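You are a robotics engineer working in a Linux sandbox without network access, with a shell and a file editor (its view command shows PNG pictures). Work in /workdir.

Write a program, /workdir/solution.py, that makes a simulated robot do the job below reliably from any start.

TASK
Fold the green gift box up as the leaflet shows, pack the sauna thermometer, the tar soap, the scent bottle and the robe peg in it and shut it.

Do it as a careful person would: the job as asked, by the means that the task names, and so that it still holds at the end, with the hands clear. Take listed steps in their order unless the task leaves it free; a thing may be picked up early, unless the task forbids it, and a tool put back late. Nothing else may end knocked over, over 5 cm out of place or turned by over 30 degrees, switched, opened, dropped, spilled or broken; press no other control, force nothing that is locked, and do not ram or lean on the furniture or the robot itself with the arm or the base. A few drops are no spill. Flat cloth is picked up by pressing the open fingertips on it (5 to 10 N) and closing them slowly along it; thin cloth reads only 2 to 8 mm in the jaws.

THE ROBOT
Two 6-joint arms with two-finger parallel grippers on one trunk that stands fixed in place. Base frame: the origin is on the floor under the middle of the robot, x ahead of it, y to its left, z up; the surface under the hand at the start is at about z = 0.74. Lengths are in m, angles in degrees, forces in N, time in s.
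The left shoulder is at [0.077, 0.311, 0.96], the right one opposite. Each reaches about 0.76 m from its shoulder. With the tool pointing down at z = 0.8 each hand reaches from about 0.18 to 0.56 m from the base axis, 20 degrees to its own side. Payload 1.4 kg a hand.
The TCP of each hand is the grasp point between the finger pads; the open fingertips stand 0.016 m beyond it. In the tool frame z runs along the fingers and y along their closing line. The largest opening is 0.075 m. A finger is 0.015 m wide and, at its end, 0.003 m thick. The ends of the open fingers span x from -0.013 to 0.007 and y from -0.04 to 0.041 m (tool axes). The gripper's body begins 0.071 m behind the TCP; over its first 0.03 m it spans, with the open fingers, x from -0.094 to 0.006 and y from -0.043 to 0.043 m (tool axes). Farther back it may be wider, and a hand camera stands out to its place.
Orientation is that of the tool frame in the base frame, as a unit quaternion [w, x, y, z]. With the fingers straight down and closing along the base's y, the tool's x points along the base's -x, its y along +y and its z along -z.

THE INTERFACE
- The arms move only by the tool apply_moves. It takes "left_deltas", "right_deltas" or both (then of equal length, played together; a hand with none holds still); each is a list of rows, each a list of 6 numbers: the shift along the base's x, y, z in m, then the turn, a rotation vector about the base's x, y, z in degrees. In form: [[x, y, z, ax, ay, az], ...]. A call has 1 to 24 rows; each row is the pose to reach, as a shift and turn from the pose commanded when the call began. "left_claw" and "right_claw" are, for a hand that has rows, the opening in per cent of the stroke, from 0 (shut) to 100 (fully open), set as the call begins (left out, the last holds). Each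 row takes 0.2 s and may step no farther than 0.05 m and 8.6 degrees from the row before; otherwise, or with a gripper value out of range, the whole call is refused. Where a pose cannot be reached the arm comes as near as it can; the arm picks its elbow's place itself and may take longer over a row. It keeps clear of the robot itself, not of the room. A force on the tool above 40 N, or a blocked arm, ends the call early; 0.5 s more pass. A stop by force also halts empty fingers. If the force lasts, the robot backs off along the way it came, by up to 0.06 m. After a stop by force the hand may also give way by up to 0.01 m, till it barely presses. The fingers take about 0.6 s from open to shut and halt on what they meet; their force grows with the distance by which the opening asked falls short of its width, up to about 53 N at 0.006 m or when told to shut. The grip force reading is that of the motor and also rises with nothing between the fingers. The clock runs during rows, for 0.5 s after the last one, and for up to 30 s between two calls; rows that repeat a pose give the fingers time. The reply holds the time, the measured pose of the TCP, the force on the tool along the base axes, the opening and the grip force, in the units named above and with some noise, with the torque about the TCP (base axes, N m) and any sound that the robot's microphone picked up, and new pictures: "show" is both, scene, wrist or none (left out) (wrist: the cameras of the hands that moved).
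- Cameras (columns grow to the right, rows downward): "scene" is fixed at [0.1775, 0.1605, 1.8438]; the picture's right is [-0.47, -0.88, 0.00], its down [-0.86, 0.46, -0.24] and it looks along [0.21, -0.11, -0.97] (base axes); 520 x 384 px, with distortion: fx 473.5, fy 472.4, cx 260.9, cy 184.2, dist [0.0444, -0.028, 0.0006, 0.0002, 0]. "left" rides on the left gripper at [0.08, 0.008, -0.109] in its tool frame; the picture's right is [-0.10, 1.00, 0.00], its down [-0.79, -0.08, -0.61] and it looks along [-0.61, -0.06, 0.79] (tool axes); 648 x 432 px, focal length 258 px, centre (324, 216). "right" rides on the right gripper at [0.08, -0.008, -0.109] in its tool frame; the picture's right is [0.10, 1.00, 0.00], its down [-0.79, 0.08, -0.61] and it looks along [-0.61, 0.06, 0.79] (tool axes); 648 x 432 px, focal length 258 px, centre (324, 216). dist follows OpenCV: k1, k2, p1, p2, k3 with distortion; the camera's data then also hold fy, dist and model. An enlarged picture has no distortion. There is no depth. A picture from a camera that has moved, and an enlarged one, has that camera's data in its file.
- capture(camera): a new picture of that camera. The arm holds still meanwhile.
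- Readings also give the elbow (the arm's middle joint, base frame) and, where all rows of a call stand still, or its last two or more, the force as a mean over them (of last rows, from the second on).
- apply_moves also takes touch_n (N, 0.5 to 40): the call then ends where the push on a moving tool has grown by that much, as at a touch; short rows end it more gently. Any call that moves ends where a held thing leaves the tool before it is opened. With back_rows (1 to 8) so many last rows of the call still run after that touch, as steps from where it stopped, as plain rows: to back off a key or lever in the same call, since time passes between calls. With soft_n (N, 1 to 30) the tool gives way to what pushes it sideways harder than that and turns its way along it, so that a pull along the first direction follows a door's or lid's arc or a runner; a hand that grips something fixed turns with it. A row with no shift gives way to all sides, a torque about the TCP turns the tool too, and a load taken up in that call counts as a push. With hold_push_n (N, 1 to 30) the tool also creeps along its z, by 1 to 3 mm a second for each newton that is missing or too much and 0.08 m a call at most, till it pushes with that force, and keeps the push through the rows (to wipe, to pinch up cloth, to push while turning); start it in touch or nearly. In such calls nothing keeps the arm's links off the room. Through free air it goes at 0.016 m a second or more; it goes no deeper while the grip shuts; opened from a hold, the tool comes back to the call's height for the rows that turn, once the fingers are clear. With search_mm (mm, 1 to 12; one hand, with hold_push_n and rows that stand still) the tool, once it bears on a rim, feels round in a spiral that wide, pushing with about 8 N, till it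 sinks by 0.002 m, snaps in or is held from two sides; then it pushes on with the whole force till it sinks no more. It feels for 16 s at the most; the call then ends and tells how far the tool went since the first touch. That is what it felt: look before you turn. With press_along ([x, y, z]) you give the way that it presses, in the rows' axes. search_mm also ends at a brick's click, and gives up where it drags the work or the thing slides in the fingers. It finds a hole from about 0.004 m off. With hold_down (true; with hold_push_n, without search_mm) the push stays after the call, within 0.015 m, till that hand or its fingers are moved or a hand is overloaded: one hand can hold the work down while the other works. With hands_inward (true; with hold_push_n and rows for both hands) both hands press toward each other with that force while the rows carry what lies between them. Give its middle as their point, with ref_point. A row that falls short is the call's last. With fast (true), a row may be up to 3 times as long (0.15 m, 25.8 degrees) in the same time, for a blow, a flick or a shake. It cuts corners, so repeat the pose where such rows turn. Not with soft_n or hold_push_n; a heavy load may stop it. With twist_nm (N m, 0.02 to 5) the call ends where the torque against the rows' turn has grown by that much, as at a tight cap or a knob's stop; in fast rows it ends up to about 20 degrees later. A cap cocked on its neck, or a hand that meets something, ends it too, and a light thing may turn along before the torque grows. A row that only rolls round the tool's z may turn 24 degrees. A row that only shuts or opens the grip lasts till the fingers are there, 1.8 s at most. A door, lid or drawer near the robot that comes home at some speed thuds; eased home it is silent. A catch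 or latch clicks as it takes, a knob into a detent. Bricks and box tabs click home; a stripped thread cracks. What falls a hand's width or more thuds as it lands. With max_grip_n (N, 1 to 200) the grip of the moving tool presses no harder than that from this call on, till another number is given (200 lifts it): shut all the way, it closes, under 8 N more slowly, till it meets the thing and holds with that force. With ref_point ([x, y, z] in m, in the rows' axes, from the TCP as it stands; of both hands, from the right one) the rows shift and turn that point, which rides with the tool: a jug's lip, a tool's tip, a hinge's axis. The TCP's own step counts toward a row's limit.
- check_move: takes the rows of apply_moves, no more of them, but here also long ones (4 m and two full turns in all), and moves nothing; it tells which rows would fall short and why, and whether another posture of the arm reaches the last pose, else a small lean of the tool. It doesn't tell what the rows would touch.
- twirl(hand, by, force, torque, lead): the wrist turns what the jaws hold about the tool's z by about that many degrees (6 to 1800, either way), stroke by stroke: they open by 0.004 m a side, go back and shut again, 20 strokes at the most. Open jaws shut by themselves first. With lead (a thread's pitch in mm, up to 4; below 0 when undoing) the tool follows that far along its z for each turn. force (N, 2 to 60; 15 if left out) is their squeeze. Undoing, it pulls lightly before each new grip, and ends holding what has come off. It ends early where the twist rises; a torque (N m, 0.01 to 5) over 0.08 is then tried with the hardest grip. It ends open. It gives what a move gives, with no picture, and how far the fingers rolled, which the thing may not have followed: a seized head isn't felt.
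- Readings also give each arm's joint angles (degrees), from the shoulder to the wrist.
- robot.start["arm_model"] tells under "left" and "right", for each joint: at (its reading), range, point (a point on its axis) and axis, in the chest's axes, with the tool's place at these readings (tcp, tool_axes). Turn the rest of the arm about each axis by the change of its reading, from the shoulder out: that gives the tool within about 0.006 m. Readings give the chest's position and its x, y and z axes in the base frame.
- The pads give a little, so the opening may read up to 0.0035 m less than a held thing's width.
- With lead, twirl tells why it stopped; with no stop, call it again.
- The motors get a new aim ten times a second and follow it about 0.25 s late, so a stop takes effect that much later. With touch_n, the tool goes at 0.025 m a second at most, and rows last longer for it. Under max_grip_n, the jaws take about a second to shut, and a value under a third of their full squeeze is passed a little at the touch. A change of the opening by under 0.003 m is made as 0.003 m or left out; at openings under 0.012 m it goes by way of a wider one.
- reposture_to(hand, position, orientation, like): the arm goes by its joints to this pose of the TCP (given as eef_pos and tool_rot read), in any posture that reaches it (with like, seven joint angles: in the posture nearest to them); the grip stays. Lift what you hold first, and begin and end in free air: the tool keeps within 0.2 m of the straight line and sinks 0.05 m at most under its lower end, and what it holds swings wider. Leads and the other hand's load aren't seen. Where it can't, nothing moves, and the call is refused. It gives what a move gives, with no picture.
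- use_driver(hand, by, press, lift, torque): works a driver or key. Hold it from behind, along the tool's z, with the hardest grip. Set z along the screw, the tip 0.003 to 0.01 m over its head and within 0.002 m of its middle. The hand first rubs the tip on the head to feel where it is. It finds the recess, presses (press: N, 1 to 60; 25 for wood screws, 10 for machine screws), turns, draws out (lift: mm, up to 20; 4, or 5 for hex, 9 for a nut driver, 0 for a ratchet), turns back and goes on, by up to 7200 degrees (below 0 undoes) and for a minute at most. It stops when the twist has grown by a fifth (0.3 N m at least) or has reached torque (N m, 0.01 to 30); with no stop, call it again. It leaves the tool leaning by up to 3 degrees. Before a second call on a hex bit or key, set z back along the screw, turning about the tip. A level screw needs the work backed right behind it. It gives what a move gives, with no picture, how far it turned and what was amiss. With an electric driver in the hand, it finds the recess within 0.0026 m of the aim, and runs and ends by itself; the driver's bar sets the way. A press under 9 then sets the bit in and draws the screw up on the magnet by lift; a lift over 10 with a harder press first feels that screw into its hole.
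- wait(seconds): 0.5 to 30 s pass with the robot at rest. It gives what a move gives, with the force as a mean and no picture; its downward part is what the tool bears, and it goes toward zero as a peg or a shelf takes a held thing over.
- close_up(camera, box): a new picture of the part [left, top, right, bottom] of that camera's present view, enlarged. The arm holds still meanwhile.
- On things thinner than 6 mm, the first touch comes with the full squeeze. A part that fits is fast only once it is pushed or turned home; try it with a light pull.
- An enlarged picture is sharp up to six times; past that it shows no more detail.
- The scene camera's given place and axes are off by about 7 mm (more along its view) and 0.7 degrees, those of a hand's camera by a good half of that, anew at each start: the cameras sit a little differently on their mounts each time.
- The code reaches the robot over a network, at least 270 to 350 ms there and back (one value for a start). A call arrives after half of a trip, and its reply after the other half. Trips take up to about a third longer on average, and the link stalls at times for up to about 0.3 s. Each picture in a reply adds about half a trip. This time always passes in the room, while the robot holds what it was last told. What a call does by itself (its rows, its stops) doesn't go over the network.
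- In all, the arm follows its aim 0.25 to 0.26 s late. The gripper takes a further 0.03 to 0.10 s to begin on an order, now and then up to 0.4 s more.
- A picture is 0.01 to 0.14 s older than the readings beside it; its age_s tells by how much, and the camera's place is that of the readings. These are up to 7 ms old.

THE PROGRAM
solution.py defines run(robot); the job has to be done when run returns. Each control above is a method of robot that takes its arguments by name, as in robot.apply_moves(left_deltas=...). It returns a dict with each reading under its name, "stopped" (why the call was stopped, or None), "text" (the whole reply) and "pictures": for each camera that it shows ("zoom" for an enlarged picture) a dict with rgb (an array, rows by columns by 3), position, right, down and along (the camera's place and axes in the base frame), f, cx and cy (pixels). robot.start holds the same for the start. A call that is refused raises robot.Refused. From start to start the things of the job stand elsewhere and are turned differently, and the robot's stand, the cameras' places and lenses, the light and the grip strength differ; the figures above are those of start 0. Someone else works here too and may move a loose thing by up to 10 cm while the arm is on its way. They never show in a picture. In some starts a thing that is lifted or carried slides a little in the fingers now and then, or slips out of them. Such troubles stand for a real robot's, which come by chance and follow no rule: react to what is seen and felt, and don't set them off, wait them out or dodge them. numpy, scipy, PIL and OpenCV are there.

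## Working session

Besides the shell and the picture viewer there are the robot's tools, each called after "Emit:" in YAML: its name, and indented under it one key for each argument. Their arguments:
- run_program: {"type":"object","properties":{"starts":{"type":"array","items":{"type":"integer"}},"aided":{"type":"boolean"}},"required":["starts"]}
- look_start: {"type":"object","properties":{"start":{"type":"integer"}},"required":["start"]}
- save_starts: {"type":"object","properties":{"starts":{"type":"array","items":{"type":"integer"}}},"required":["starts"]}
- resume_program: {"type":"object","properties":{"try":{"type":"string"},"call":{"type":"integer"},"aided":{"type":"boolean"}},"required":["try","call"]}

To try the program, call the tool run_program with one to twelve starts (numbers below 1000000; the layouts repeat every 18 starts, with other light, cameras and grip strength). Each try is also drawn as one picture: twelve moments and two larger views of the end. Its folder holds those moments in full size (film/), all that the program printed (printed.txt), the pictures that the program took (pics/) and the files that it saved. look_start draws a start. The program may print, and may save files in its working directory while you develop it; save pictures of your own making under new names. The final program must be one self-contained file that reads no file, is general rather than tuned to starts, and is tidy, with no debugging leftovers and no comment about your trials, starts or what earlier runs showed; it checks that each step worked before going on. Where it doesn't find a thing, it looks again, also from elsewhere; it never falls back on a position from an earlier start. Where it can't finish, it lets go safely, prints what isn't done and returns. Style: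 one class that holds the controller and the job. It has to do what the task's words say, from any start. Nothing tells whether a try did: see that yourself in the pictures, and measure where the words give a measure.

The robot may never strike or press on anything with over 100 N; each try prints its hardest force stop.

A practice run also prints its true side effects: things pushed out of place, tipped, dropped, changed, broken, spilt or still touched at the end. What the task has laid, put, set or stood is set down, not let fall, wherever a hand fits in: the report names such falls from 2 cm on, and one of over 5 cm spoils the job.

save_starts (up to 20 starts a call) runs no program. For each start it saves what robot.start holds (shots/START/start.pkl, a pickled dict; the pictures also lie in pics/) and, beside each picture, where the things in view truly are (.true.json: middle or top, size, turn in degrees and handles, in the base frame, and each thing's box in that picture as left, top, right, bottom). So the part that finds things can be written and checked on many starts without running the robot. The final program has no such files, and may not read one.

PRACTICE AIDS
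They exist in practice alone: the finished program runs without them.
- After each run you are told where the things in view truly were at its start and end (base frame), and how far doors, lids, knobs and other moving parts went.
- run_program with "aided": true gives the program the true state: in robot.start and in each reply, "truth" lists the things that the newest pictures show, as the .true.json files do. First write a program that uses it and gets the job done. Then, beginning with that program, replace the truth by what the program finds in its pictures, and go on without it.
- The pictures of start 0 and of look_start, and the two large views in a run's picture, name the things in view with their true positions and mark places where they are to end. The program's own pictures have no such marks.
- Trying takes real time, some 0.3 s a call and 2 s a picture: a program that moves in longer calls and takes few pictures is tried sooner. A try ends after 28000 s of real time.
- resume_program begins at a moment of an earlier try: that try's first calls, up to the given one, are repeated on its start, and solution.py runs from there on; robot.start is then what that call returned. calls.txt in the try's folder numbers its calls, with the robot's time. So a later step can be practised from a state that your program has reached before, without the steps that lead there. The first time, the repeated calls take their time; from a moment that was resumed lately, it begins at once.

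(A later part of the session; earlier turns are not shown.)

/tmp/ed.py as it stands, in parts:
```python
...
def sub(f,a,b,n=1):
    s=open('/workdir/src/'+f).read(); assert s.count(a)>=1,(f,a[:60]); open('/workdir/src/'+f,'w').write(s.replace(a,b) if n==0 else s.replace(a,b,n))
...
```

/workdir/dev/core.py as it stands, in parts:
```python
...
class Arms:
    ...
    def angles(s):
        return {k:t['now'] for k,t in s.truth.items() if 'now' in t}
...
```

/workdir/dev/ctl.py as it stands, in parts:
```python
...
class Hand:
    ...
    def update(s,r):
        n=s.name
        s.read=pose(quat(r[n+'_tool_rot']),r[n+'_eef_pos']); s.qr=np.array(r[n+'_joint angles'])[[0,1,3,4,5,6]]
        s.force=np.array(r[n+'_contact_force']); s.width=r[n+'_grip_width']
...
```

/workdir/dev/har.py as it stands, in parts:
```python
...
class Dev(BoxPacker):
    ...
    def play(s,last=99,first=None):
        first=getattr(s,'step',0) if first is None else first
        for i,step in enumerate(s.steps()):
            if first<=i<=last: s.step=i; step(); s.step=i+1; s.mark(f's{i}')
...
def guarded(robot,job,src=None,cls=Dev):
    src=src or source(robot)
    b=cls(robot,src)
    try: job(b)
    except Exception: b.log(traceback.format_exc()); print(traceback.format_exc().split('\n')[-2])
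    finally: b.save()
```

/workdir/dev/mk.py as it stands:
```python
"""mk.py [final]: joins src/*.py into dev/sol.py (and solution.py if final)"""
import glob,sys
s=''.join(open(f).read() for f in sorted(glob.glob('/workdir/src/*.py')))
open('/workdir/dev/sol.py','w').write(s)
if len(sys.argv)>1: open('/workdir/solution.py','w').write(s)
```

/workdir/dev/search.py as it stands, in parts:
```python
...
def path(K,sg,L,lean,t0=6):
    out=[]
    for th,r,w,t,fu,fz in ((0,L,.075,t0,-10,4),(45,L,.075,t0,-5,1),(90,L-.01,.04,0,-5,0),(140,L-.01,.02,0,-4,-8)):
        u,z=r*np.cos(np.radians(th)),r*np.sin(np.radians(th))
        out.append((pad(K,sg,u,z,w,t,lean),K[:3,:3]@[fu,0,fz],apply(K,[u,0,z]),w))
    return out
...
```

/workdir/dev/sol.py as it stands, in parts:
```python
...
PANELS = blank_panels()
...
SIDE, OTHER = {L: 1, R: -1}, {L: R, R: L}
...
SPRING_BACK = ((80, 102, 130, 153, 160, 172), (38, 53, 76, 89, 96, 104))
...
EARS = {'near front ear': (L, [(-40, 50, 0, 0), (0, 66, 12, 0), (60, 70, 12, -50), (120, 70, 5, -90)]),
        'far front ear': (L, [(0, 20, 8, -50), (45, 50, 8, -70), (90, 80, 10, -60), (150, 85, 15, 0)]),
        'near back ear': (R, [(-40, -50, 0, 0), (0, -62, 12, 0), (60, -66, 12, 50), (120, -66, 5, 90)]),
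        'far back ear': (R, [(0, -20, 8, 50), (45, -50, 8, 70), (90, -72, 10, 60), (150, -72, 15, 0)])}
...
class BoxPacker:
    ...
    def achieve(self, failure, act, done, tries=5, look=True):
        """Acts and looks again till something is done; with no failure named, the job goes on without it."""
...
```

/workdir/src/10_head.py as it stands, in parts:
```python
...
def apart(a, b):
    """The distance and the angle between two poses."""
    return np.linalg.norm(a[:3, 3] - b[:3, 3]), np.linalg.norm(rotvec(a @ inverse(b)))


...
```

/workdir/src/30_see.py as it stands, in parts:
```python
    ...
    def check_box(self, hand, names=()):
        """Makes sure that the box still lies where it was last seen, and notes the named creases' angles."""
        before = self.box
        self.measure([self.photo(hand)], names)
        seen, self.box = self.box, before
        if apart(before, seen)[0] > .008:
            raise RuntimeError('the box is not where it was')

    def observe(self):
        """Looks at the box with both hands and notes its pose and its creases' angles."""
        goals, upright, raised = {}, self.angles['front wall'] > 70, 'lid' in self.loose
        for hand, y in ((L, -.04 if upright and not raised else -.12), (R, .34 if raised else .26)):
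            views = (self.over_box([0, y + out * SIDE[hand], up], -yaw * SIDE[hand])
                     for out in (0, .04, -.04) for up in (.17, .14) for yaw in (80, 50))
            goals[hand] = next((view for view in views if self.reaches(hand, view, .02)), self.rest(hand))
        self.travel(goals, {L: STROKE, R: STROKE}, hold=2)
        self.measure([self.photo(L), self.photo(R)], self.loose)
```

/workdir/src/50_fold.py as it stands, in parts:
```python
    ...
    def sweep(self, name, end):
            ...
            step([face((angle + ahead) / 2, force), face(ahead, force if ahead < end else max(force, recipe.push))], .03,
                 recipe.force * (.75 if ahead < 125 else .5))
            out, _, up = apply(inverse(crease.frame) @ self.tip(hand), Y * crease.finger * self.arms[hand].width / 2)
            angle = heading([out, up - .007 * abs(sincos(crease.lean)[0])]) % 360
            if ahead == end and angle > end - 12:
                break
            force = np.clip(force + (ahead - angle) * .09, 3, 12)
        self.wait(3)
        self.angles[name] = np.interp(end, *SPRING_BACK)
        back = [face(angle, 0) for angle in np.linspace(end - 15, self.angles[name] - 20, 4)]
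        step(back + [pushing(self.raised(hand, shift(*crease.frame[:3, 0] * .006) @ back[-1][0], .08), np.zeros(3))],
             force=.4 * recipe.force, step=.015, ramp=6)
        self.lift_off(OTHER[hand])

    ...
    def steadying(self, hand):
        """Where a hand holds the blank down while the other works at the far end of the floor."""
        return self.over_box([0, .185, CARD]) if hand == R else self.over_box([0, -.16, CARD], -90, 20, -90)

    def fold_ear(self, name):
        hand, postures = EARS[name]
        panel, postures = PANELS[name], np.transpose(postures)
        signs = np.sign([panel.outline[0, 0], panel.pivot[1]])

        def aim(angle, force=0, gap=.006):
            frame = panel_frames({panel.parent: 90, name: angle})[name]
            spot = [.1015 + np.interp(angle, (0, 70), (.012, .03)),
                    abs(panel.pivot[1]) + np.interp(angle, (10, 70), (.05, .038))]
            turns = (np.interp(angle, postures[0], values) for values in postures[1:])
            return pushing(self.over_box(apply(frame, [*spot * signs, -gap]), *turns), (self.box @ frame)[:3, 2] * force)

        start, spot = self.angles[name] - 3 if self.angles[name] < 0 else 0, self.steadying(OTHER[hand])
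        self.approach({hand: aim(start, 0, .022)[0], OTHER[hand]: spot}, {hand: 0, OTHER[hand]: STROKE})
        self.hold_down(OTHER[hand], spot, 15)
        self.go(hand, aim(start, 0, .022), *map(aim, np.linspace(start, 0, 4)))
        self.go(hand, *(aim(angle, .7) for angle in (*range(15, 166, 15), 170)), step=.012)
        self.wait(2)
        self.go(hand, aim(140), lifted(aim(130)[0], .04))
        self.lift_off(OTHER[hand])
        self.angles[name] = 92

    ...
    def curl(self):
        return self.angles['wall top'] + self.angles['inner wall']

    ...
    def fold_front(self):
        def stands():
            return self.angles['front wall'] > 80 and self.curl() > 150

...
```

```bash
cd /workdir; cat src/60_lid.py src/70_job.py src/90_run.py; cat dev/har.py; cat dev/gaps.py; cat tools/lg; cat dev/ed.py
```

```text
    # ------------------------------------------------------------------ the lid

    @staticmethod
    def on_lid(back, lid, along, gap):
        """A spot off the lid's outer face with the back wall and the lid at these angles, and the way in."""
        frame = panel_frames({'back wall': back, 'lid': lid})['lid']
        return apply(frame, [0, PANELS['lid'].pivot[1] + along, -gap]), frame[:3, 2]

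    def at_lid(self, place, tilt, force):
        return pushing(self.over_box(place, 0, tilt, 90), self.box[:3, :3] @ force)

    def behind_lid(self, back, lid, force=2, gap=0):
        """An aim that pushes on the lid's outer face near its end; the lower the lid, the flatter the hand."""
        tilt = np.clip(113 - back - lid, 20, 62)
        place, inward = self.on_lid(back, lid, .132, gap + .002 + .00045 * max(0, 108 - tilt - back - lid))
        return self.at_lid(place, tilt, inward * force - Z * .7 * (back > 80))

    def raise_lid(self):
        """Gives the back wall its first fold: the right hand lifts the flap while the left holds the front wall."""
        def swing(back, force=0, flap=None):
            flap = flap or np.interp(back, (0, 55), (80, 48))
            frame = panel_frames({'back wall': back, 'flap': flap})['flap']
            return self.at_lid(apply(frame, [0, PANELS['flap'].pivot[1] + .013, CARD / 2]), 90 - back - flap,
                               rotation(X * back) @ [0, force, force])

        self.place_box('lid')
        wall = self.wall_grip('front wall')
        self.approach({L: wall, R: swing(0)[0]}, {L: .028, R: .05})
        self.move({L: [wall], R: [shift(*self.box[:3, 1] * .005) @ swing(0)[0]]}, step=.02)
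        self.go(L, wall, jaw=0, grip=200, hold=2)
        self.go(R, swing(0), jaw=0, hold=4)
        self.go(R, swing(3, 1.5), *(swing(back, 2) for back in (10, 20, 35, 45, 55)), step=.025, hold=3)
        rest = swing(17, 0, 57)[0]
        self.go(R, swing(45, 1), swing(30, 0, 55), rest, step=.025)
        self.go(R, rest, jaw=.04, grip=200, hold=3)
        self.go(R, rest @ shift(0, 0, -.04), shift(*self.box[:3, :3] @ [0, .06, .06]) @ rest)
        self.go(L, wall, wall, wall, lifted(wall, .06), jaw=.0225, step=.02)
        self.angles['back wall'] = 15

    def shut_lid(self):
        """Lowers the lid with the right hand and tucks its flap behind the front wall with the left."""
        def span(lid, force=3.5, brace=0, along=.0635, tilt=None):
            place, inward = self.on_lid(90, lid, along, .001)
            tilt = tilt or np.degrees(np.arccos((.0835 - place[1]) / STROKE))
            return pushing(self.over_box(place, 0, tilt, 90) @ shift(0, -STROKE / 2, 0),
                           self.box[:3, :3] @ (inward * force - Y * brace), apply(self.box, place))

        def before(y, z):
            return self.over_box([0, y, z], 0, 50, -90)

        def tuck(lid, flap, force=0, along=.031, gap=0):
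            frame = panel_frames({'back wall': 90, 'lid': lid, 'flap': flap})['flap']
            return pushing(before(*apply(frame, [0, PANELS['flap'].pivot[1] + along, -CARD / 2 - gap])[1:]),
                           self.box[:3, :3] @ [0, force, -.2 * force])

        behind, back, lid = self.behind_lid, self.angles['back wall'], self.angles['lid']
        start = [shift(*self.box[:3, 1] * out) @ behind(back, lid, gap=.005)[0] for out in (.08, .05, 0)]
        brace = self.over_box([0, -.083, .045], 0, 40, -90) @ shift(0, -.006, 0)
        self.approach({L: brace @ shift(0, 0, -.025), R: start[0]}, {L: .012, R: 0})
        self.move({L: [brace @ shift(0, 0, -.025), brace], R: start[1:2]})
        self.go(L, pushing(brace, [0, -3, -10]), ramp=5)
        stops = ((25, 5, 1), (40, 10, 1), (55, 15, 1.5), (70, 20, 1.5), (85, 25), (90, 34), (90, 45), (90, 56))
        self.go(R, start[2], *(behind(*stop) for stop in stops if sum(stop[:2]) > min(back + lid, 130)))
        self.go(R, span(50, 2, along=.11, tilt=30), jaw=STROKE, step=.03)
        self.go(R, span(50, tilt=35), step=.01)
        self.go(L, brace, brace @ shift(0, 0, -.03), jaw=.018, ramp=5)
        self.go(L, before(-.125, .095), jaw=0)
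        self.go(R, span(60), span(68), hold=1)
        self.angles.update({'back wall': 90, 'lid': 67})
        self.check_box(L, ['lid'])
        lid = self.angles['lid']
        if abs(lid - 67) > 12:
            raise RuntimeError('the lid has not come down')
        self.loose = ['back wall', 'lid', 'flap']
        self.go(L, tuck(lid, 35, gap=.008), tuck(lid, 50, 1), step=.008)
        for stops in (((65, 3), (80, 5)), ((95, 6.5), (112, 7.5))):
            self.move({L: [tuck(lid, *stop) for stop in stops], R: [span(68, brace=force) for _, force in stops]},
                      step=.005, hold=2)
        self.move({L: [tuck(75, 110, 7.5, .027), tuck(81, 105, 7, .018)], R: [span(76, 5, 7), span(83, 6, 6)]},
                  step=.004, hold=1)
        self.move({L: [tuck(81, 100, 0, .018), before(-.1, .07), before(-.14, .1)], R: [span(84, 6)]}, ramp=4)
        self.go(R, span(88, 8), span(90, 12), hold=2, ramp=3)
        self.go(R, span(90, 0), span(80, 0), shift(*self.box[:3, :3] @ [0, .14, .1]) @ span(80, 0)[0])
        self.angles.update({'back wall': 90, 'lid': 92, 'flap': 88})

    def close_lid(self):
        def act():
            if self.angles['back wall'] + self.angles['lid'] < 15:
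                return self.raise_lid()
            return self.shut_lid()

        self.loose = ['back wall', 'lid']
        self.achieve('the lid is not shut', act, lambda: self.angles['back wall'] + self.angles['lid'] > 175, tries=6)

    # ------------------------------------------------------------------ the job

    def achieve(self, failure, act, done, tries=5, look=True):
        """Acts and looks again till something is done; with no failure named, the job goes on without it."""
        for _ in range(tries):
            if done():
                return
            try:
                act()
            except RuntimeError as trouble:
                self.note(trouble)
                self.let_go()
            if look:
                self.observe()
        if failure and not done():
            raise Unfinished(failure)

    def note(self, trouble):
        print('Trying again:', trouble)

    def locate_blank(self):
        for further in (False, True, False):
            self.overview = self.survey(further)
            self.box = self.find_blank(self.overview)
            if self.box is not None:
                self.leaflet = self.find_leaflet(self.overview)
                return
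        raise Unfinished('the flat box is nowhere to be seen')

    def look_around(self):
        """Finds the blank, calibrates the arms on it, and maps the table."""
        self.locate_blank()
        if self.box[1, 1] > 0:
            self.leaflet = None
            self.set_up_arms(mirrored=True)
            self.let_go()
            self.locate_blank()
        chance = np.random.default_rng(0)
        for last in (False, False, True):
            self.park(L, R)
            photos = [photo for hand in SIDE for photo in self.blank_photos(hand, 10, chance)]
            agreeing = [self.calibrate(photos, most) for most in (60, 30, 8)]
            if agreeing[-1] >= 17 or last:
                break
            self.locate_blank()
        self.first_box, self.leaflet = self.box, self.find_leaflet(self.overview)
        survey, self.overview = self.overview, self.overview + photos
        self.room = self.map_table(self.overview)
        self.search(list(THINGS), survey)
        self.stations = {name: self.plan_station(*station) for name, station in STATIONS.items()}

    def steps(self):
        return [self.look_around, self.clear_table, self.observe,
                partial(self.fold_edge, 'far side'), partial(self.fold_edge, 'near side'),
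                partial(self.fold_ears, 'far'), partial(self.fold_ears, 'near'), self.fold_front,
                partial(self.fold_edge, 'far wing'), partial(self.fold_edge, 'near wing'), partial(self.fold_edge, 'flap'),
                partial(self.place_box, 'lid'), *(partial(self.pack, name) for name in THINGS),
                self.close_lid]

    def run(self):
        try:
            for step in self.steps():
                step()
            self.park(L, R)
        except (Unfinished, RuntimeError, self.robot.Refused) as trouble:
            self.let_go()
            print('The job is not finished:', trouble)


def run(robot):
    BoxPacker(robot).run()
"""development harness: logging, truth, checkpoints"""
import sys, pickle, time, os, traceback
sys.path.insert(0,'/workdir/dev')
from sol import *
np.set_printoptions(precision=4,suppress=True,linewidth=200,formatter={'int':str})
TN={'front wall':'front wall','wall top':'wall top','inner wall':'inner wall','back wall':'back wall','lid':'lid','lid flap':'flap'}
for a,b in (('right','near'),('left','far')):
    for k in ('side','front ear','back ear'): TN[f'{a} {k}']=f'{b} {k}'
    TN[f'{a} lid wing']=f'{b} wing'
def short(k): return 'front' if k=='front wall' else ''.join(w[0] for w in k.split()) if ' ' in k else k
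class Wrap:
    def __init__(s,robot): s._r=robot; s.n=0; s.start=robot.start; s.Refused=robot.Refused; s.truth={}; s.fresh=set(); s.f=open('log.txt','w'); s.t=robot.start.get('t',0); s.note(robot.start)
    def note(s,r):
        T=r.get('truth') or []
        if T: s.fresh=set()
        for t in T: k=t['name'].replace('green gift box ',''); s.truth[k]=t; s.fresh.add(k)
        s.t=r.get('t',s.t)
    def log(s,*a): print(f'[{s.n} {s.t:.0f}s]',*a,file=s.f,flush=True)
    def __getattr__(s,k):
        f=getattr(s._r,k)
        def g(**a):
            s.n+=1; r=f(**a); s.note(r)
            if k in('apply_moves','wait','reposture_to'):
                ex=[l for l in r['text'].split('\n') if not l.startswith(('t:','left_','right_','chest','left joints','right joints','stops so far'))]
                if ex: s.log('TEXT',ex,'rows',len(a.get('left_deltas',a.get('right_deltas',[]))),where())
            return r
        return g
def where(): return '>'.join(f'{f.name}:{f.lineno}' for f in traceback.extract_stack() if f.filename.endswith('sol.py') and f.name not in('send','move','go','run','attempt'))
class Dev(BoxPacker):
    def __init__(s,robot,src=None):
        w=Wrap(robot); s.shots=[]; s.W=np.eye(4)
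        if src:
            d=pickle.load(open(f'/workdir/runs/{src}.pkl','rb')); w.n=d.pop('_n'); t=d.pop('_truth'); t.update(w.truth); w.truth=t
            s.__dict__.update(d); s.robot=w
        else: super().__init__(w)
    def log(s,*a): s.robot.log(*a)
    def mark(s,tag):
        d={k:v for k,v in s.__dict__.items() if k not in('robot','shots')}; d['_n']=s.robot.n; d['_truth']=s.robot.truth
        d['reply']={k:v for k,v in s.reply.items() if k!='pictures'}
        pickle.dump(d,open(tag+'.pkl','wb')); s.log('MARK',tag)
    def tangles(s):
        o={}
        for k,v in TN.items():
            if s.mirrored: v=v.replace('near','@').replace('far','near').replace('@','far')
            if k in s.robot.truth: o[v]=s.robot.truth[k]['now']
        return o
    def tbox(s,raw=False):
        T=s.robot.truth; b=T['green gift box']; ang={v:T[k]['now'] for k,v in TN.items() if k in T}; F=panel_frames(ang)
        P=[[0,0]];Q=[b['centre'][:2]]; B=on_table(*b['centre'][:2],b['yaw'])
        for k,v in TN.items():
            if k in s.robot.fresh and 'ear' not in k and 'wing' not in k:
                P.append(apply(F[v],PANELS[v].pivot)[:2]); Q.append(T[k]['pivot'][:2])
        if len(P)>2:
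            P=np.array(P);Q=np.array(Q); p=P-P.mean(0);q=Q-Q.mean(0); a=heading([(p*q).sum(),(p[:,0]*q[:,1]-p[:,1]*q[:,0]).sum()])
            B=on_table(*(Q.mean(0)-rotation(Z*a)[:2,:2]@P.mean(0)),a)
        if s.mirrored: B=MIRROR@B@np.diag([-1.,1,1,1])
        return B if raw else s.W@B
    def tthing(s,k):
        t=s.robot.truth[k]; T=pose(rotation(Z*t['yaw']),t['centre'])
        return s.W@s.flip@T@s.flip
    def align(s): s.W=s.box@inverse(s.tbox(True)); s.log('align',s.W[:2,3]*1000,round(heading(s.W[:,0]),2))
    def photo(s,hand):
        p=super().photo(hand); aided=bool(s.robot.truth)
        s.shots.append(dict(hand=hand,rgb=np.clip(p.rgb+.5,0,255).astype(np.uint8),posture=p.posture,where=where(),n=s.robot.n,cam=s.camera(p),box=s.box,angles=dict(s.angles),loose=list(s.loose),
            goal=s.goal(hand),tip=s.tip(hand),dq=p.posture[0]+s.arms[hand].offset-s.arms[hand].joints,lean=s.arms[hand].lean,width=s.arms[hand].width,
            **(dict(tbox=s.tbox(True),tangles=s.tangles(),truth=dict(s.robot.truth),fresh=set(s.robot.fresh)) if aided else {})))
        return p
    USE_TRUTH=False
    def state(s,a=None):
        a=a or s.tangles(); B=s.tbox()
        return f"box {B[0,3]:.3f},{B[1,3]:.3f},{heading(B[:,0])%360:.0f} "+' '.join(f'{short(k)}={v:.0f}' for k,v in a.items() if abs(v)>.5)
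    def trace(s,tag):
        if s.robot.truth: s.log(tag,s.state(),'e',*[((s.tip(h)-s.goal(h))[:3,3]@s.box[:3,:3]*1000).round().astype(int) for h in (L,R)])
    watch=None
    def approach(s,*a,**k):
        super().approach(*a,**k)
        if s.watch: s.robot.capture(camera='scene')
    def send(s,paths,options):
        try: super().send(paths,options)
        finally:
            if s.watch and s.robot.truth and 'travel' not in where():
                a=s.tangles(); B=s.tbox(); w=where().split('>'); w=[x for x in w if not x.startswith(('go_front','step','<lambda','achieve','hold_down','lift_off'))][-1]
                s.log(w[:4]+w.split(':')[1][-2:],' '.join(f'{a.get(k,0):.0f}' for k in s.watch),'b',(inverse(s.box)@B)[:2,3].__mul__(1000).round().astype(int),*[f"{h[0]}{((s.tip(h)-s.goal(h))[:3,3]@s.box[:3,:3]*1000).round().astype(int)}w{s.arms[h].width*1000:.0f}" for h in paths])
    def note(s,t): s.log('TROUBLE',t,'|','>'.join(f'{f.name}:{f.lineno}' for f in traceback.extract_tb(t.__traceback__)))
    def calibrate(s,photos,most):
        r=super().calibrate(photos,most); e=np.sort(s.last_errors); s.log('cal',len(e),r,e[[len(e)//2,-2,-1]].round(1))
        if s.robot.truth: s.align()
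        return r
    clicks=0; loose=[]
    def measure(s,photos,names):
        before=s.box; super().measure(photos,names); aided=bool(s.robot.truth)
        if not aided:
            if names!=(): s.log('seen',f"{s.box[0,3]:.3f},{s.box[1,3]:.3f},{heading(s.box[:,0])%360:.0f}",' '.join(f'{short(k)}={v:.0f}' for k,v in s.angles.items() if k in names))
            return
        d=inverse(s.tbox())@s.box; a=s.tangles(); e=f'{d[0,3]*1000:.0f},{d[1,3]*1000:.0f},{heading(d[:,0]):.1f}'
        if names==():
            if np.linalg.norm(d[:2,3])>.004: s.log('check err',e)
            if s.USE_TRUTH: s.box=s.tbox()
            return
        last=getattr(s,'shown',{}); s.shown=a; B=s.tbox()
        s.log(f'seen {B[0,3]:.3f},{B[1,3]:.3f},{heading(B[:,0])%360:.0f} e{e}',' '.join(f'{short(k)}={v:.0f}'+(f'({s.angles[k]-v:+.0f})' if abs(s.angles[k]-v)>2.5 else '') for k,v in a.items() if k in names and (abs(v-last.get(k,0))>2 or abs(s.angles[k]-v)>3.5)))
        if s.USE_TRUTH: s.box=s.tbox(); s.angles.update(a)
    def find_thing(s,name,photos,around=None):
        F=super().find_thing(name,photos,around); e=''
        if F is not None and name in s.robot.truth: d=inverse(s.tthing(name))@F; e=f"err {d[0,3]*1000:.0f},{d[1,3]*1000:.0f},{heading(d[:,0]):.0f} at {F[0,3]:.2f},{F[1,3]:.2f} tilt {s.robot.truth[name]['tilt']}"
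        s.log('thing',name[-6:],len(photos),f'{s.last_score:.2f}',e); return F
    def play(s,last=99,first=None):
        first=getattr(s,'step',0) if first is None else first
        for i,step in enumerate(s.steps()):
            if first<=i<=last: s.step=i; step(); s.step=i+1; s.mark(f's{i}')
    def save(s):
        s.mark('end')
        for x in s.shots: x['rgb']=cv2.imencode('.png',x['rgb'])[1]
        pickle.dump(s.shots,open('shots.pkl','wb'))
def load(run,tag='end'):
    d=pickle.load(open(f'/workdir/runs/{run}/{tag}.pkl','rb')); b=Dev.__new__(Dev); b.__dict__.update(d)
    S=pickle.load(open(f'/workdir/runs/{run}/shots.pkl','rb'))
    for x in S: x['rgb']=cv2.imdecode(x['rgb'],1).astype(np.float32)
    return b,[SimpleNamespace(**x) for x in S]
def source(robot):
    import glob,re
    t=robot.start['t']
    if t<1: return None
    for f in sorted(glob.glob('/workdir/runs/*/log.txt'))[::-1]:
        for m in list(re.finditer(r'^\[\d+ (\d+)s\] MARK (\w+)',open(f).read(),re.M))[::-1]:
            if abs(int(m[1])-t)<3:
                p=f[14:-7]+m[2]; r=pickle.load(open(f'/workdir/runs/{p}.pkl','rb'))['reply']
                if all(np.abs(np.subtract(r[k],robot.start[k])).max()<.002 for k in('left_eef_pos','right_eef_pos')): return p
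    raise Exception('no checkpoint')
def guarded(robot,job,src=None,cls=Dev):
    src=src or source(robot)
    b=cls(robot,src)
    try: job(b)
    except Exception: b.log(traceback.format_exc()); print(traceback.format_exc().split('\n')[-2])
    finally: b.save()
import sys; sys.path.insert(0,'/workdir/dev')
from har import *
def cmdq(b,h,q,w):
    t,sag=b.loads(h,q,w); return q-b.arms[h].offset+t*(MOTOR_GIVE+GEAR_GIVE)-sag
def gap(b,ql,qr):
    A,B=b.body(L,ql),b.body(R,qr)
    d=np.linalg.norm(A[:,None,:3]-B[:,:3],axis=2)-A[:,None,3]-B[:,3]; i,j=np.unravel_index(d.argmin(),d.shape); return d.min(),i,j
class Dry(Dev):
    """runs actions without the robot, noting the least gaps"""
    def log(s,*a): pass
    def send(s,paths,options):
        for pts in zip(*paths.values()):
            for h,(q,w) in zip(paths,pts): s.arms[h].joints=q; s.arms[h].wrench=w
            real={h:a.joints for h,a in s.arms.items()}; cmd={h:cmdq(s,h,a.joints,a.wrench) for h,a in s.arms.items()}
            s.rows.append((real,cmd,where()))
        for h,a in s.arms.items():
            if a.name+'_claw' in options: a.width=max(s.held,options[a.name+'_claw']/100*STROKE)
    def tip(s,h): return s.goal(h)
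    def wait(s,t): pass
    def check_box(s,*h): pass
    def look_at(s,*a): pass
    def anchor(s,h): pass
    def note(s,t): print('  TROUBLE',t,'>'.join(f'{f.name}:{f.lineno}' for f in traceback.extract_tb(t.__traceback__)))
    def approach(s,*a,**k): BoxPacker.approach(s,*a,**k)
    def carry(s,name,hand,*a):
        s.held=THINGS[name].width; BoxPacker.carry(s,name,hand,*a); s.held=0
    held=0
    def trace(s,t): pass
    def measure(s,*p): pass
    def photo(s,h): pass
    def report(s,by=lambda w:w.split('>')[0]):
        o={}
        for real,cmd,w in s.rows:
            v=[gap(s,real[L],real[R])[0],gap(s,cmd[L],cmd[R])[0],*(s.clearance(h,real[h]) for h in (L,R)),*(s.clearance(h,cmd[h]) for h in (L,R))]
            o[by(w)]=np.minimum(o.get(by(w),9),v)
        return o
def dry(run,tag):
    b=Dry.__new__(Dry); b.__dict__.update(pickle.load(open(f'/workdir/runs/{run}/{tag}.pkl','rb'))); b.rows=[]; b.reply['text']=''; return b
def box_points(angles,skip=()):
    F=panel_frames(angles); P=[]
    for n,(k,p) in enumerate(PANELS.items()):
        if k in skip: continue
        q=apply(F[k],RIM[RIM_PANEL==n]+Z*CARD/2); P.append(q[q[:,2]>.008])
    return np.vstack(P)
def shut_spheres(width):
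    S=SPHERES.copy(); n=np.sum(S[:,2]>-.07); S[:n,1]-=np.sign(S[:n,1])*(.075-width)/2; return S
def box_gap(b,T,P,width=0):
    S=shut_spheres(width); c=apply(inverse(b.box)@T,S[:,:3])
    return (np.linalg.norm(c[:,None]-P,axis=2)-S[:,3:]).min() if len(P) else 1
def holder_search(b,name,station,angles,xs,ys,top=8,force=None):
    rec=EDGES[name]; h=rec.sweep[0]; o=OTHER[h]; b.box=b.stations[station]; b.angles.update(angles); b.angles[name]=13; b.rows=[]
    b.sweep(name,160); rows=[r for r in b.rows if r[2].count('>')==1 and 'step' in r[2]]
    rows=[rows[i] for i in np.linspace(0,len(rows)-1,14).astype(int)]
    bodies=[(b.body(h,r[0][h]),b.body(h,r[1][h]),np.abs(r[1][o]-r[0][o]).max()) for r in rows]; mx=max(x[2] for x in bodies)
    P=box_points(b.angles,(name,)); out=[]
    cands=[(rec.spot,rec.hold)]+[((x,y),(yaw,tilt,yaw+tw)) for x in xs for y in ys for yaw in range(-75,136,15) for tilt in (15,27,38) for tw in (-90,-45,0,45,90,135,180,225)]
    for k,(spot,hold) in enumerate(cands):
        if o==L: pass
        T=tool(apply(b.box,[*spot,CARD]),*hold); bg=box_gap(b,T,P)
        if k and bg<.006: continue
        c=apply(T,SPHERES[:,:3]); low=(c[:,2]-SPHERES[:,3])[SPHERES[:,2]<-.07].min()-TABLE
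        if k and low<.02: continue
        q=b.solve(o,T,spare=8)
        if q is None: continue
        dq=cmdq(b,o,q,np.r_[0,0,-rec.force,0,0,0])-q; g=[]
        if np.abs(dq).max()>20 or ((q+dq<b.arms[o].limits[:,0]+3)|(q+dq>b.arms[o].limits[:,1]-3)).any(): continue
        A=b.body(o,q)
        def d(A,B): return (np.linalg.norm(A[:,None,:3]-B[:,:3],axis=2)-A[:,None,3]-B[:,3]).min()
        for real,cmd,f in bodies: g.append(min(d(A,real),d(b.body(o,q+dq*f/mx),cmd)))
        cl=min(b.clearance(o,q),b.clearance(o,q+dq)+.01)
        out.append((round(min(min(g),cl,bg+.01,.03)*1000-np.abs(dq[3:]).max()*.5,1),spot,hold,'gap',round(min(g)*1000),'box',round(bg*1000),'cl',round(cl*1000),'dq',dq.round()))
    print(name,'now',out[0])
    for e in sorted(out[1:],key=lambda e:-e[0])[:top]: print(e)

def smoke(run,tag,limit=.012):
    b=dry(run,tag); b.stations={n:b.plan_station(*v) for n,v in STATIONS.items()}; print('==',run,{k:(*v[:2,3].round(3),round(heading(v[:,0]))) for k,v in b.stations.items()})
    sl=b.slide_blank
    def slide(t): sl(t); b.box=blend(b.box,t,1) if apart(b.box,t)[0]<.05 else b.box
    b.slide_blank=slide
    for i,step in enumerate(b.steps()):
        if i<b.step: continue
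        b.rows=[]
        try: step()
        except Exception as e: print('  step',i,'FAILED',traceback.format_exc()[-600:]); break
        b.rows=b.rows[::2]
        for k,v in b.report(lambda w:'>'.join([x for x in w.split('>') if not x.startswith(('achieve','lam','<lam',':','fold_edge','fold:','fold_ears','act','step','travel','close_lid','fold_front','place_box')) and x and '<' not in x][:2])).items():
            if v.min()<limit: print('  step',i,k,(v*1000).round())
#!/bin/bash
# lg [run prefix] : compact logs of the last run
r=${1:-$(ls /workdir/runs | tail -1 | cut -c1-3)}
for d in /workdir/runs/${r}*; do echo "== $(basename $d)"; grep -v "^  \|Traceback\|^$\| align \|MARK" $d/log.txt | sed 's/array//g; s/achieve:[0-9]*>//g; s/<lambda>:[0-9]*>//g; s/>go:[0-9]*//; s/>move:[0-9]*>send:[0-9]*//; s/out of reach, approached as far as the arm can: //' | grep -v "${V:-ZZZZ}" | cut -c1-${W:-200} | tail -${N:-70}; grep MARK $d/log.txt | sed 's/\[\([0-9]*\) .*MARK \(.*\)/\2@\1/' | tr '\n' ' '; echo; done
import re
def sub(f,a,b,n=1):
    s=open('/workdir/src/'+f).read(); assert s.count(a)>=1,(f,a[:60]); open('/workdir/src/'+f,'w').write(s.replace(a,b) if n==0 else s.replace(a,b,n))
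def method(f,name,new):
    s=open('/workdir/src/'+f).read()
    m=re.search(r'^(    @\w+\n)?    def '+name+r'\(.*?(?=^\n    (@|def |# ---)|\Z)',s,re.S|re.M); assert m,name
    new=new.strip('\n')+'\n' if new.strip() else ''
    rest=s[m.end():]
    if not new and rest.startswith('\n'): rest=rest[1:]
    open('/workdir/src/'+f,'w').write(s[:m.start()]+new+rest)
```

```bash
cd /workdir; cat > /tmp/e1.py <<'EOF'
import sys; sys.path.insert(0,'/workdir/dev')
from ed import *
sub('30_see.py',"apart(before, seen)[0] > .008","apart(before, seen)[0] > .015")
sub('30_see.py',"""        for hand, y in ((L, -.04 if upright and not raised else -.12), (R, .34 if raised else .26)):
""","""        ears = any(name in EARS for name in self.loose)
        for hand, y in ((L, -.04 if upright and not raised else -.12), (R, .34 if raised else .14 if ears else .26)):
""")
sub('50_fold.py',"""        self.angles[name] = np.interp(end, *SPRING_BACK)
""","""        self.angles[name] = np.interp(end, *SPRING_BACK)
        self.angles.update({ear: -40 for ear in EARS if PANELS[ear].parent == name})
""")
sub('50_fold.py',"start, spot = self.angles[name] - 3 if self.angles[name] < 0 else 0, self.steadying(OTHER[hand])",
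 "start, spot = min(self.angles[name] - 3, -45) if self.angles[name] < 40 else 0, self.steadying(OTHER[hand])")
sub('50_fold.py',"return self.angles['front wall'] > 80 and self.curl() > 150","return self.angles['front wall'] > 72")
EOF
python3 /tmp/e1.py; python3 dev/mk.py; cat > solution.py <<'EOF'
import sys; sys.path.insert(0,'/workdir/dev')
from har import *
def job(b):
    b.watch=['front wall','wall top','inner wall','near front ear','far front ear','near side','far side']
    b.achieve=lambda f,act,done,tries=5,look=True: Dev.achieve(b,f,act,done,min(tries,3),look)
    b.play(7)
def run(robot): guarded(robot, job)
EOF
tools/lg 097 | sed -n '/start1$/,/s2@/p' | tail -32
```

```text
[321 748s] seen 0.380,0.003,180 e-0,-0,0.0 ffe=91(-8) fbe=90(-6) ns=94 nfe=94(-6) nbe=-40(+132)
[331 771s] seen 0.380,0.003,180 e-0,-1,-0.1 wt=8 iw=-1(+5)
[341 797s] seen 0.380,0.003,180 e-1,-1,0.0 front=27 wt=11(+4) iw=2
[377 867s] seen 0.380,-0.045,180 e-1,1,0.1 front=51 wt=48(-21) iw=6(+25)
[379 874s] check err -5,1,-0.7
[387 890s] seen 0.381,0.004,179 e-0,1,0.0 wt=48(-26) iw=6(+32)
[389 897s] check err 5,1,0.3
[423 958s] seen 0.380,-0.016,180 e-0,2,0.1 front=24 wt=64(-34) iw=5(+34)
[433 981s] seen 0.381,0.005,179 e0,-1,0.1 front=24(+5) wt=64(-34) iw=5(+35)
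[435 988s] check err 4,-2,0.2
[447 1010s] TEXT ['stopped in row 1 (right hand): the held thing left the tool; the commanded pose is now the measured one'] rows 1 fold_front:1553>act:1550>roll_front:1514>go_front:1441
[447 1010s] TROUBLE stopped in row 1 (right hand): the held thing left the tool; the commanded pose is now the measured one | act:1550>roll_front:1514>go_front:1441>send:549
[457 1028s] seen 0.382,0.003,179 e-1,2,-0.0 front=48 wt=64(-58) iw=5(+63)
[495 1099s] seen 0.383,-0.010,179 e-1,-1,-0.0 front=53(+3) wt=32(+93) iw=0(+88)
[497 1106s] check err 1,-18,-2.0
[497 1106s] TROUBLE the box is not where it was | shift_box:1107>approach:76>approach:1123>check_box:946
[507 1123s] seen 0.383,-0.004,179 e-0,-0,0.0 front=46 wt=31(+101) iw=-0(+81)
[509 1130s] check err 5,-17,-1.2
[509 1130s] TROUBLE the box is not where it was | shift_box:1107>approach:76>approach:1123>check_box:946
[519 1147s] seen 0.382,0.003,179 e-1,-1,0.0 front=43(+5) wt=30(+101) iw=-0(+77)
[521 1153s] check err -4,-8,-0.3
[529 1169s] seen 0.382,0.005,180 e-1,-1,-0.1 front=14(+3) wt=38(-34) iw=1(+35)
[531 1176s] check err 5,-3,0.1
[539 1194s] seen 0.383,0.006,179 e-1,-0,-0.1 front=24 wt=38(-26) iw=1(+27)
[541 1200s] check err 5,-3,-0.3
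[575 1262s] seen 0.382,0.006,179 e-2,-0,-0.1 front=14 wt=38(-32) iw=1(+30)
[577 1269s] check err 6,1,1.1
[585 1285s] seen 0.381,0.004,180 e-1,-0,-0.0 wt=38(-37) iw=1(+38)
[587 1292s] check err 4,-2,0.1
[621 1356s] seen 0.381,-0.011,180 e-2,2,-0.1 front=24 wt=69(-33) iw=1(+34)
sol.Unfinished: the front wall is not locked
s0@82 s1@118 s2@121 s3@154 s4@189 s5@280 s6@321 end@621 
```

Emit:
resume_program:
  try: "097_start1"
  call: 321
  aided: true

```text
start 1: the program crashed; ended at 962 s after 107 calls; force stops 0; side effects: none; picture: runs/098_start1/film.png
truly, at the start (base frame, m): green gift box middle [0.334, -0.017, 0.741], turned -4.0 degrees; sauna thermometer middle [0.341, 0.368, 0.752], turned 136.0 degrees; green gift box inside top [0.334, -0.016, 0.743], turned -4.0 degrees; tar soap middle [0.502, 0.288, 0.752], turned 4.0 degrees; scent bottle middle [0.358, -0.509, 0.752], turned -128.0 degrees; robe peg middle [0.424, -0.341, 0.755], turned -98.0 degrees; green gift box wall top middle [0.325, -0.15, 0.741], turned to -0.0 degrees (shut 90.0, open 0.0); green gift box inner wall middle [0.324, -0.177, 0.741], turned to 0.0 degrees (shut 90.0, open 0.0); green gift box back wall middle [0.34, 0.088, 0.741], turned to -0.0 degrees (shut 90.0, open 0.0); green gift box front wall middle [0.327, -0.123, 0.741], turned to -0.0 degrees (shut 90.0, open 0.0); green gift box lid middle [0.346, 0.189, 0.741], turned to 0.0 degrees (shut 90.0, open 0.0); green gift box right front ear middle [0.452, -0.132, 0.741], turned to -0.0 degrees (shut 90.0, open 0.0); green gift box left back ear middle [0.215, 0.095, 0.741], turned to 0.0 degrees (shut 90.0, open 0.0); green gift box left lid wing middle [0.231, 0.199, 0.741], turned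 to 0.0 degrees (shut 90.0, open 0.0); green gift box right back ear middle [0.465, 0.08, 0.741], turned to 0.0 degrees (shut 90.0, open 0.0); green gift box right lid wing middle [0.462, 0.185, 0.741], turned to 0.0 degrees (shut 90.0, open 0.0)
truly, at the end (base frame, m): green gift box middle [0.377, 0.004, 0.742], turned -2.0 degrees; sauna thermometer middle [0.352, 0.439, 0.752], turned -152.0 degrees; green gift box inside top [0.378, 0.006, 0.743], turned -2.0 degrees; scent bottle middle [0.358, -0.509, 0.752], turned -128.0 degrees; green gift box inner wall middle [0.373, -0.122, 0.791], turned to 4.1 degrees (shut 90.0, open 0.0); green gift box wall top middle [0.373, -0.122, 0.764], turned to 62.5 degrees (shut 90.0, open 0.0); green gift box right front ear middle [0.447, -0.076, 0.765], turned to 90.2 degrees (shut 90.0, open 0.0); green gift box left front ear middle [0.303, -0.073, 0.765], turned to 88.4 degrees (shut 90.0, open 0.0); green gift box front wall middle [0.374, -0.1, 0.751], turned to 23.8 degrees (shut 90.0, open 0.0); green gift box lid middle [0.384, 0.21, 0.741], turned to 0.0 degrees (shut 90.0, open 0.0); green gift box right side middle [0.478, 0.001, 0.766], turned to 91.5 degrees (shut 90.0, open 0.0); green gift box lid flap middle [0.387, 0.306, 0.742], turned to 0.1 degrees (shut 90.0, open 0.0); green gift box left side middle [0.277, 0.007, 0.766], turned to 91.4 degrees (shut 90.0, open 0.0); green gift box right lid wing middle [0.5, 0.21, 0.742], turned to 0.1 degrees (shut 90.0, open 0.0); green gift box left lid wing middle [0.269, 0.217, 0.742], turned to 0.6 degrees (shut 90.0, open 0.0); green gift box right back ear middle [0.454, 0.08, 0.765], turned to 89.5 degrees (shut 90.0, open 0.0)
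truly, parts that move: green gift box wall top turns from 90 (shut) to 0 (open) degrees: -0 at the start, -0.3 to 115.8 on the way, 62.5 at the end; green gift box inner wall turns from 90 (shut) to 0 (open) degrees: 0 at the start, -0.1 to 19.3 on the way, 4.1 at the end; green gift box back wall turns from 90 (shut) to 0 (open) degrees: -0 at the start, -1.4 to 0.2 on the way, 0 at the end; green gift box front wall turns from 90 (shut) to 0 (open) degrees: -0 at the start, -0.1 to 90.7 on the way, 23.8 at the end; green gift box lid turns from 90 (shut) to 0 (open) degrees: 0 at the start, -0.3 to 1.1 on the way, 0 at the end; green gift box right front ear turns from 90 (shut) to 0 (open) degrees: -0 at the start, -75.2 to 160 on the way, 90.2 at the end; green gift box left back ear turns from 90 (shut) to 0 (open) degrees: 0 at the start, -75.3 to 0.1 on the way, -39.8 at the end; green gift box left lid wing turns from 90 (shut) to 0 (open) degrees: 0 at the start, 0 to 0.6 on the way, 0.6 at the end
sol.Unfinished: the front wall is not locked
Traceback (most recent call last):
  File "solution.py", line 7, in run
    def run(robot): guarded(robot, job)
                    ~~~~~~~^^^^^^^^^^^^
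  File "/workdir/dev/har.py", line 135, in guarded
    finally: b.save()
             ~~~~~~^^
  File "/workdir/dev/har.py", line 112, in save
    s.mark('end')
    ~~~~~~^^^^^^^
  File "/workdir/dev/har.py", line 40, in mark
    pickle.dump(d,open(tag+'.pkl','wb')); s.log('MARK',tag)
    ~~~~~~~~~~~^^^^^^^^^^^^^^^^^^^^^^^^^
AttributeError: Can't get local object 'job.<locals>.<lambda>'
```

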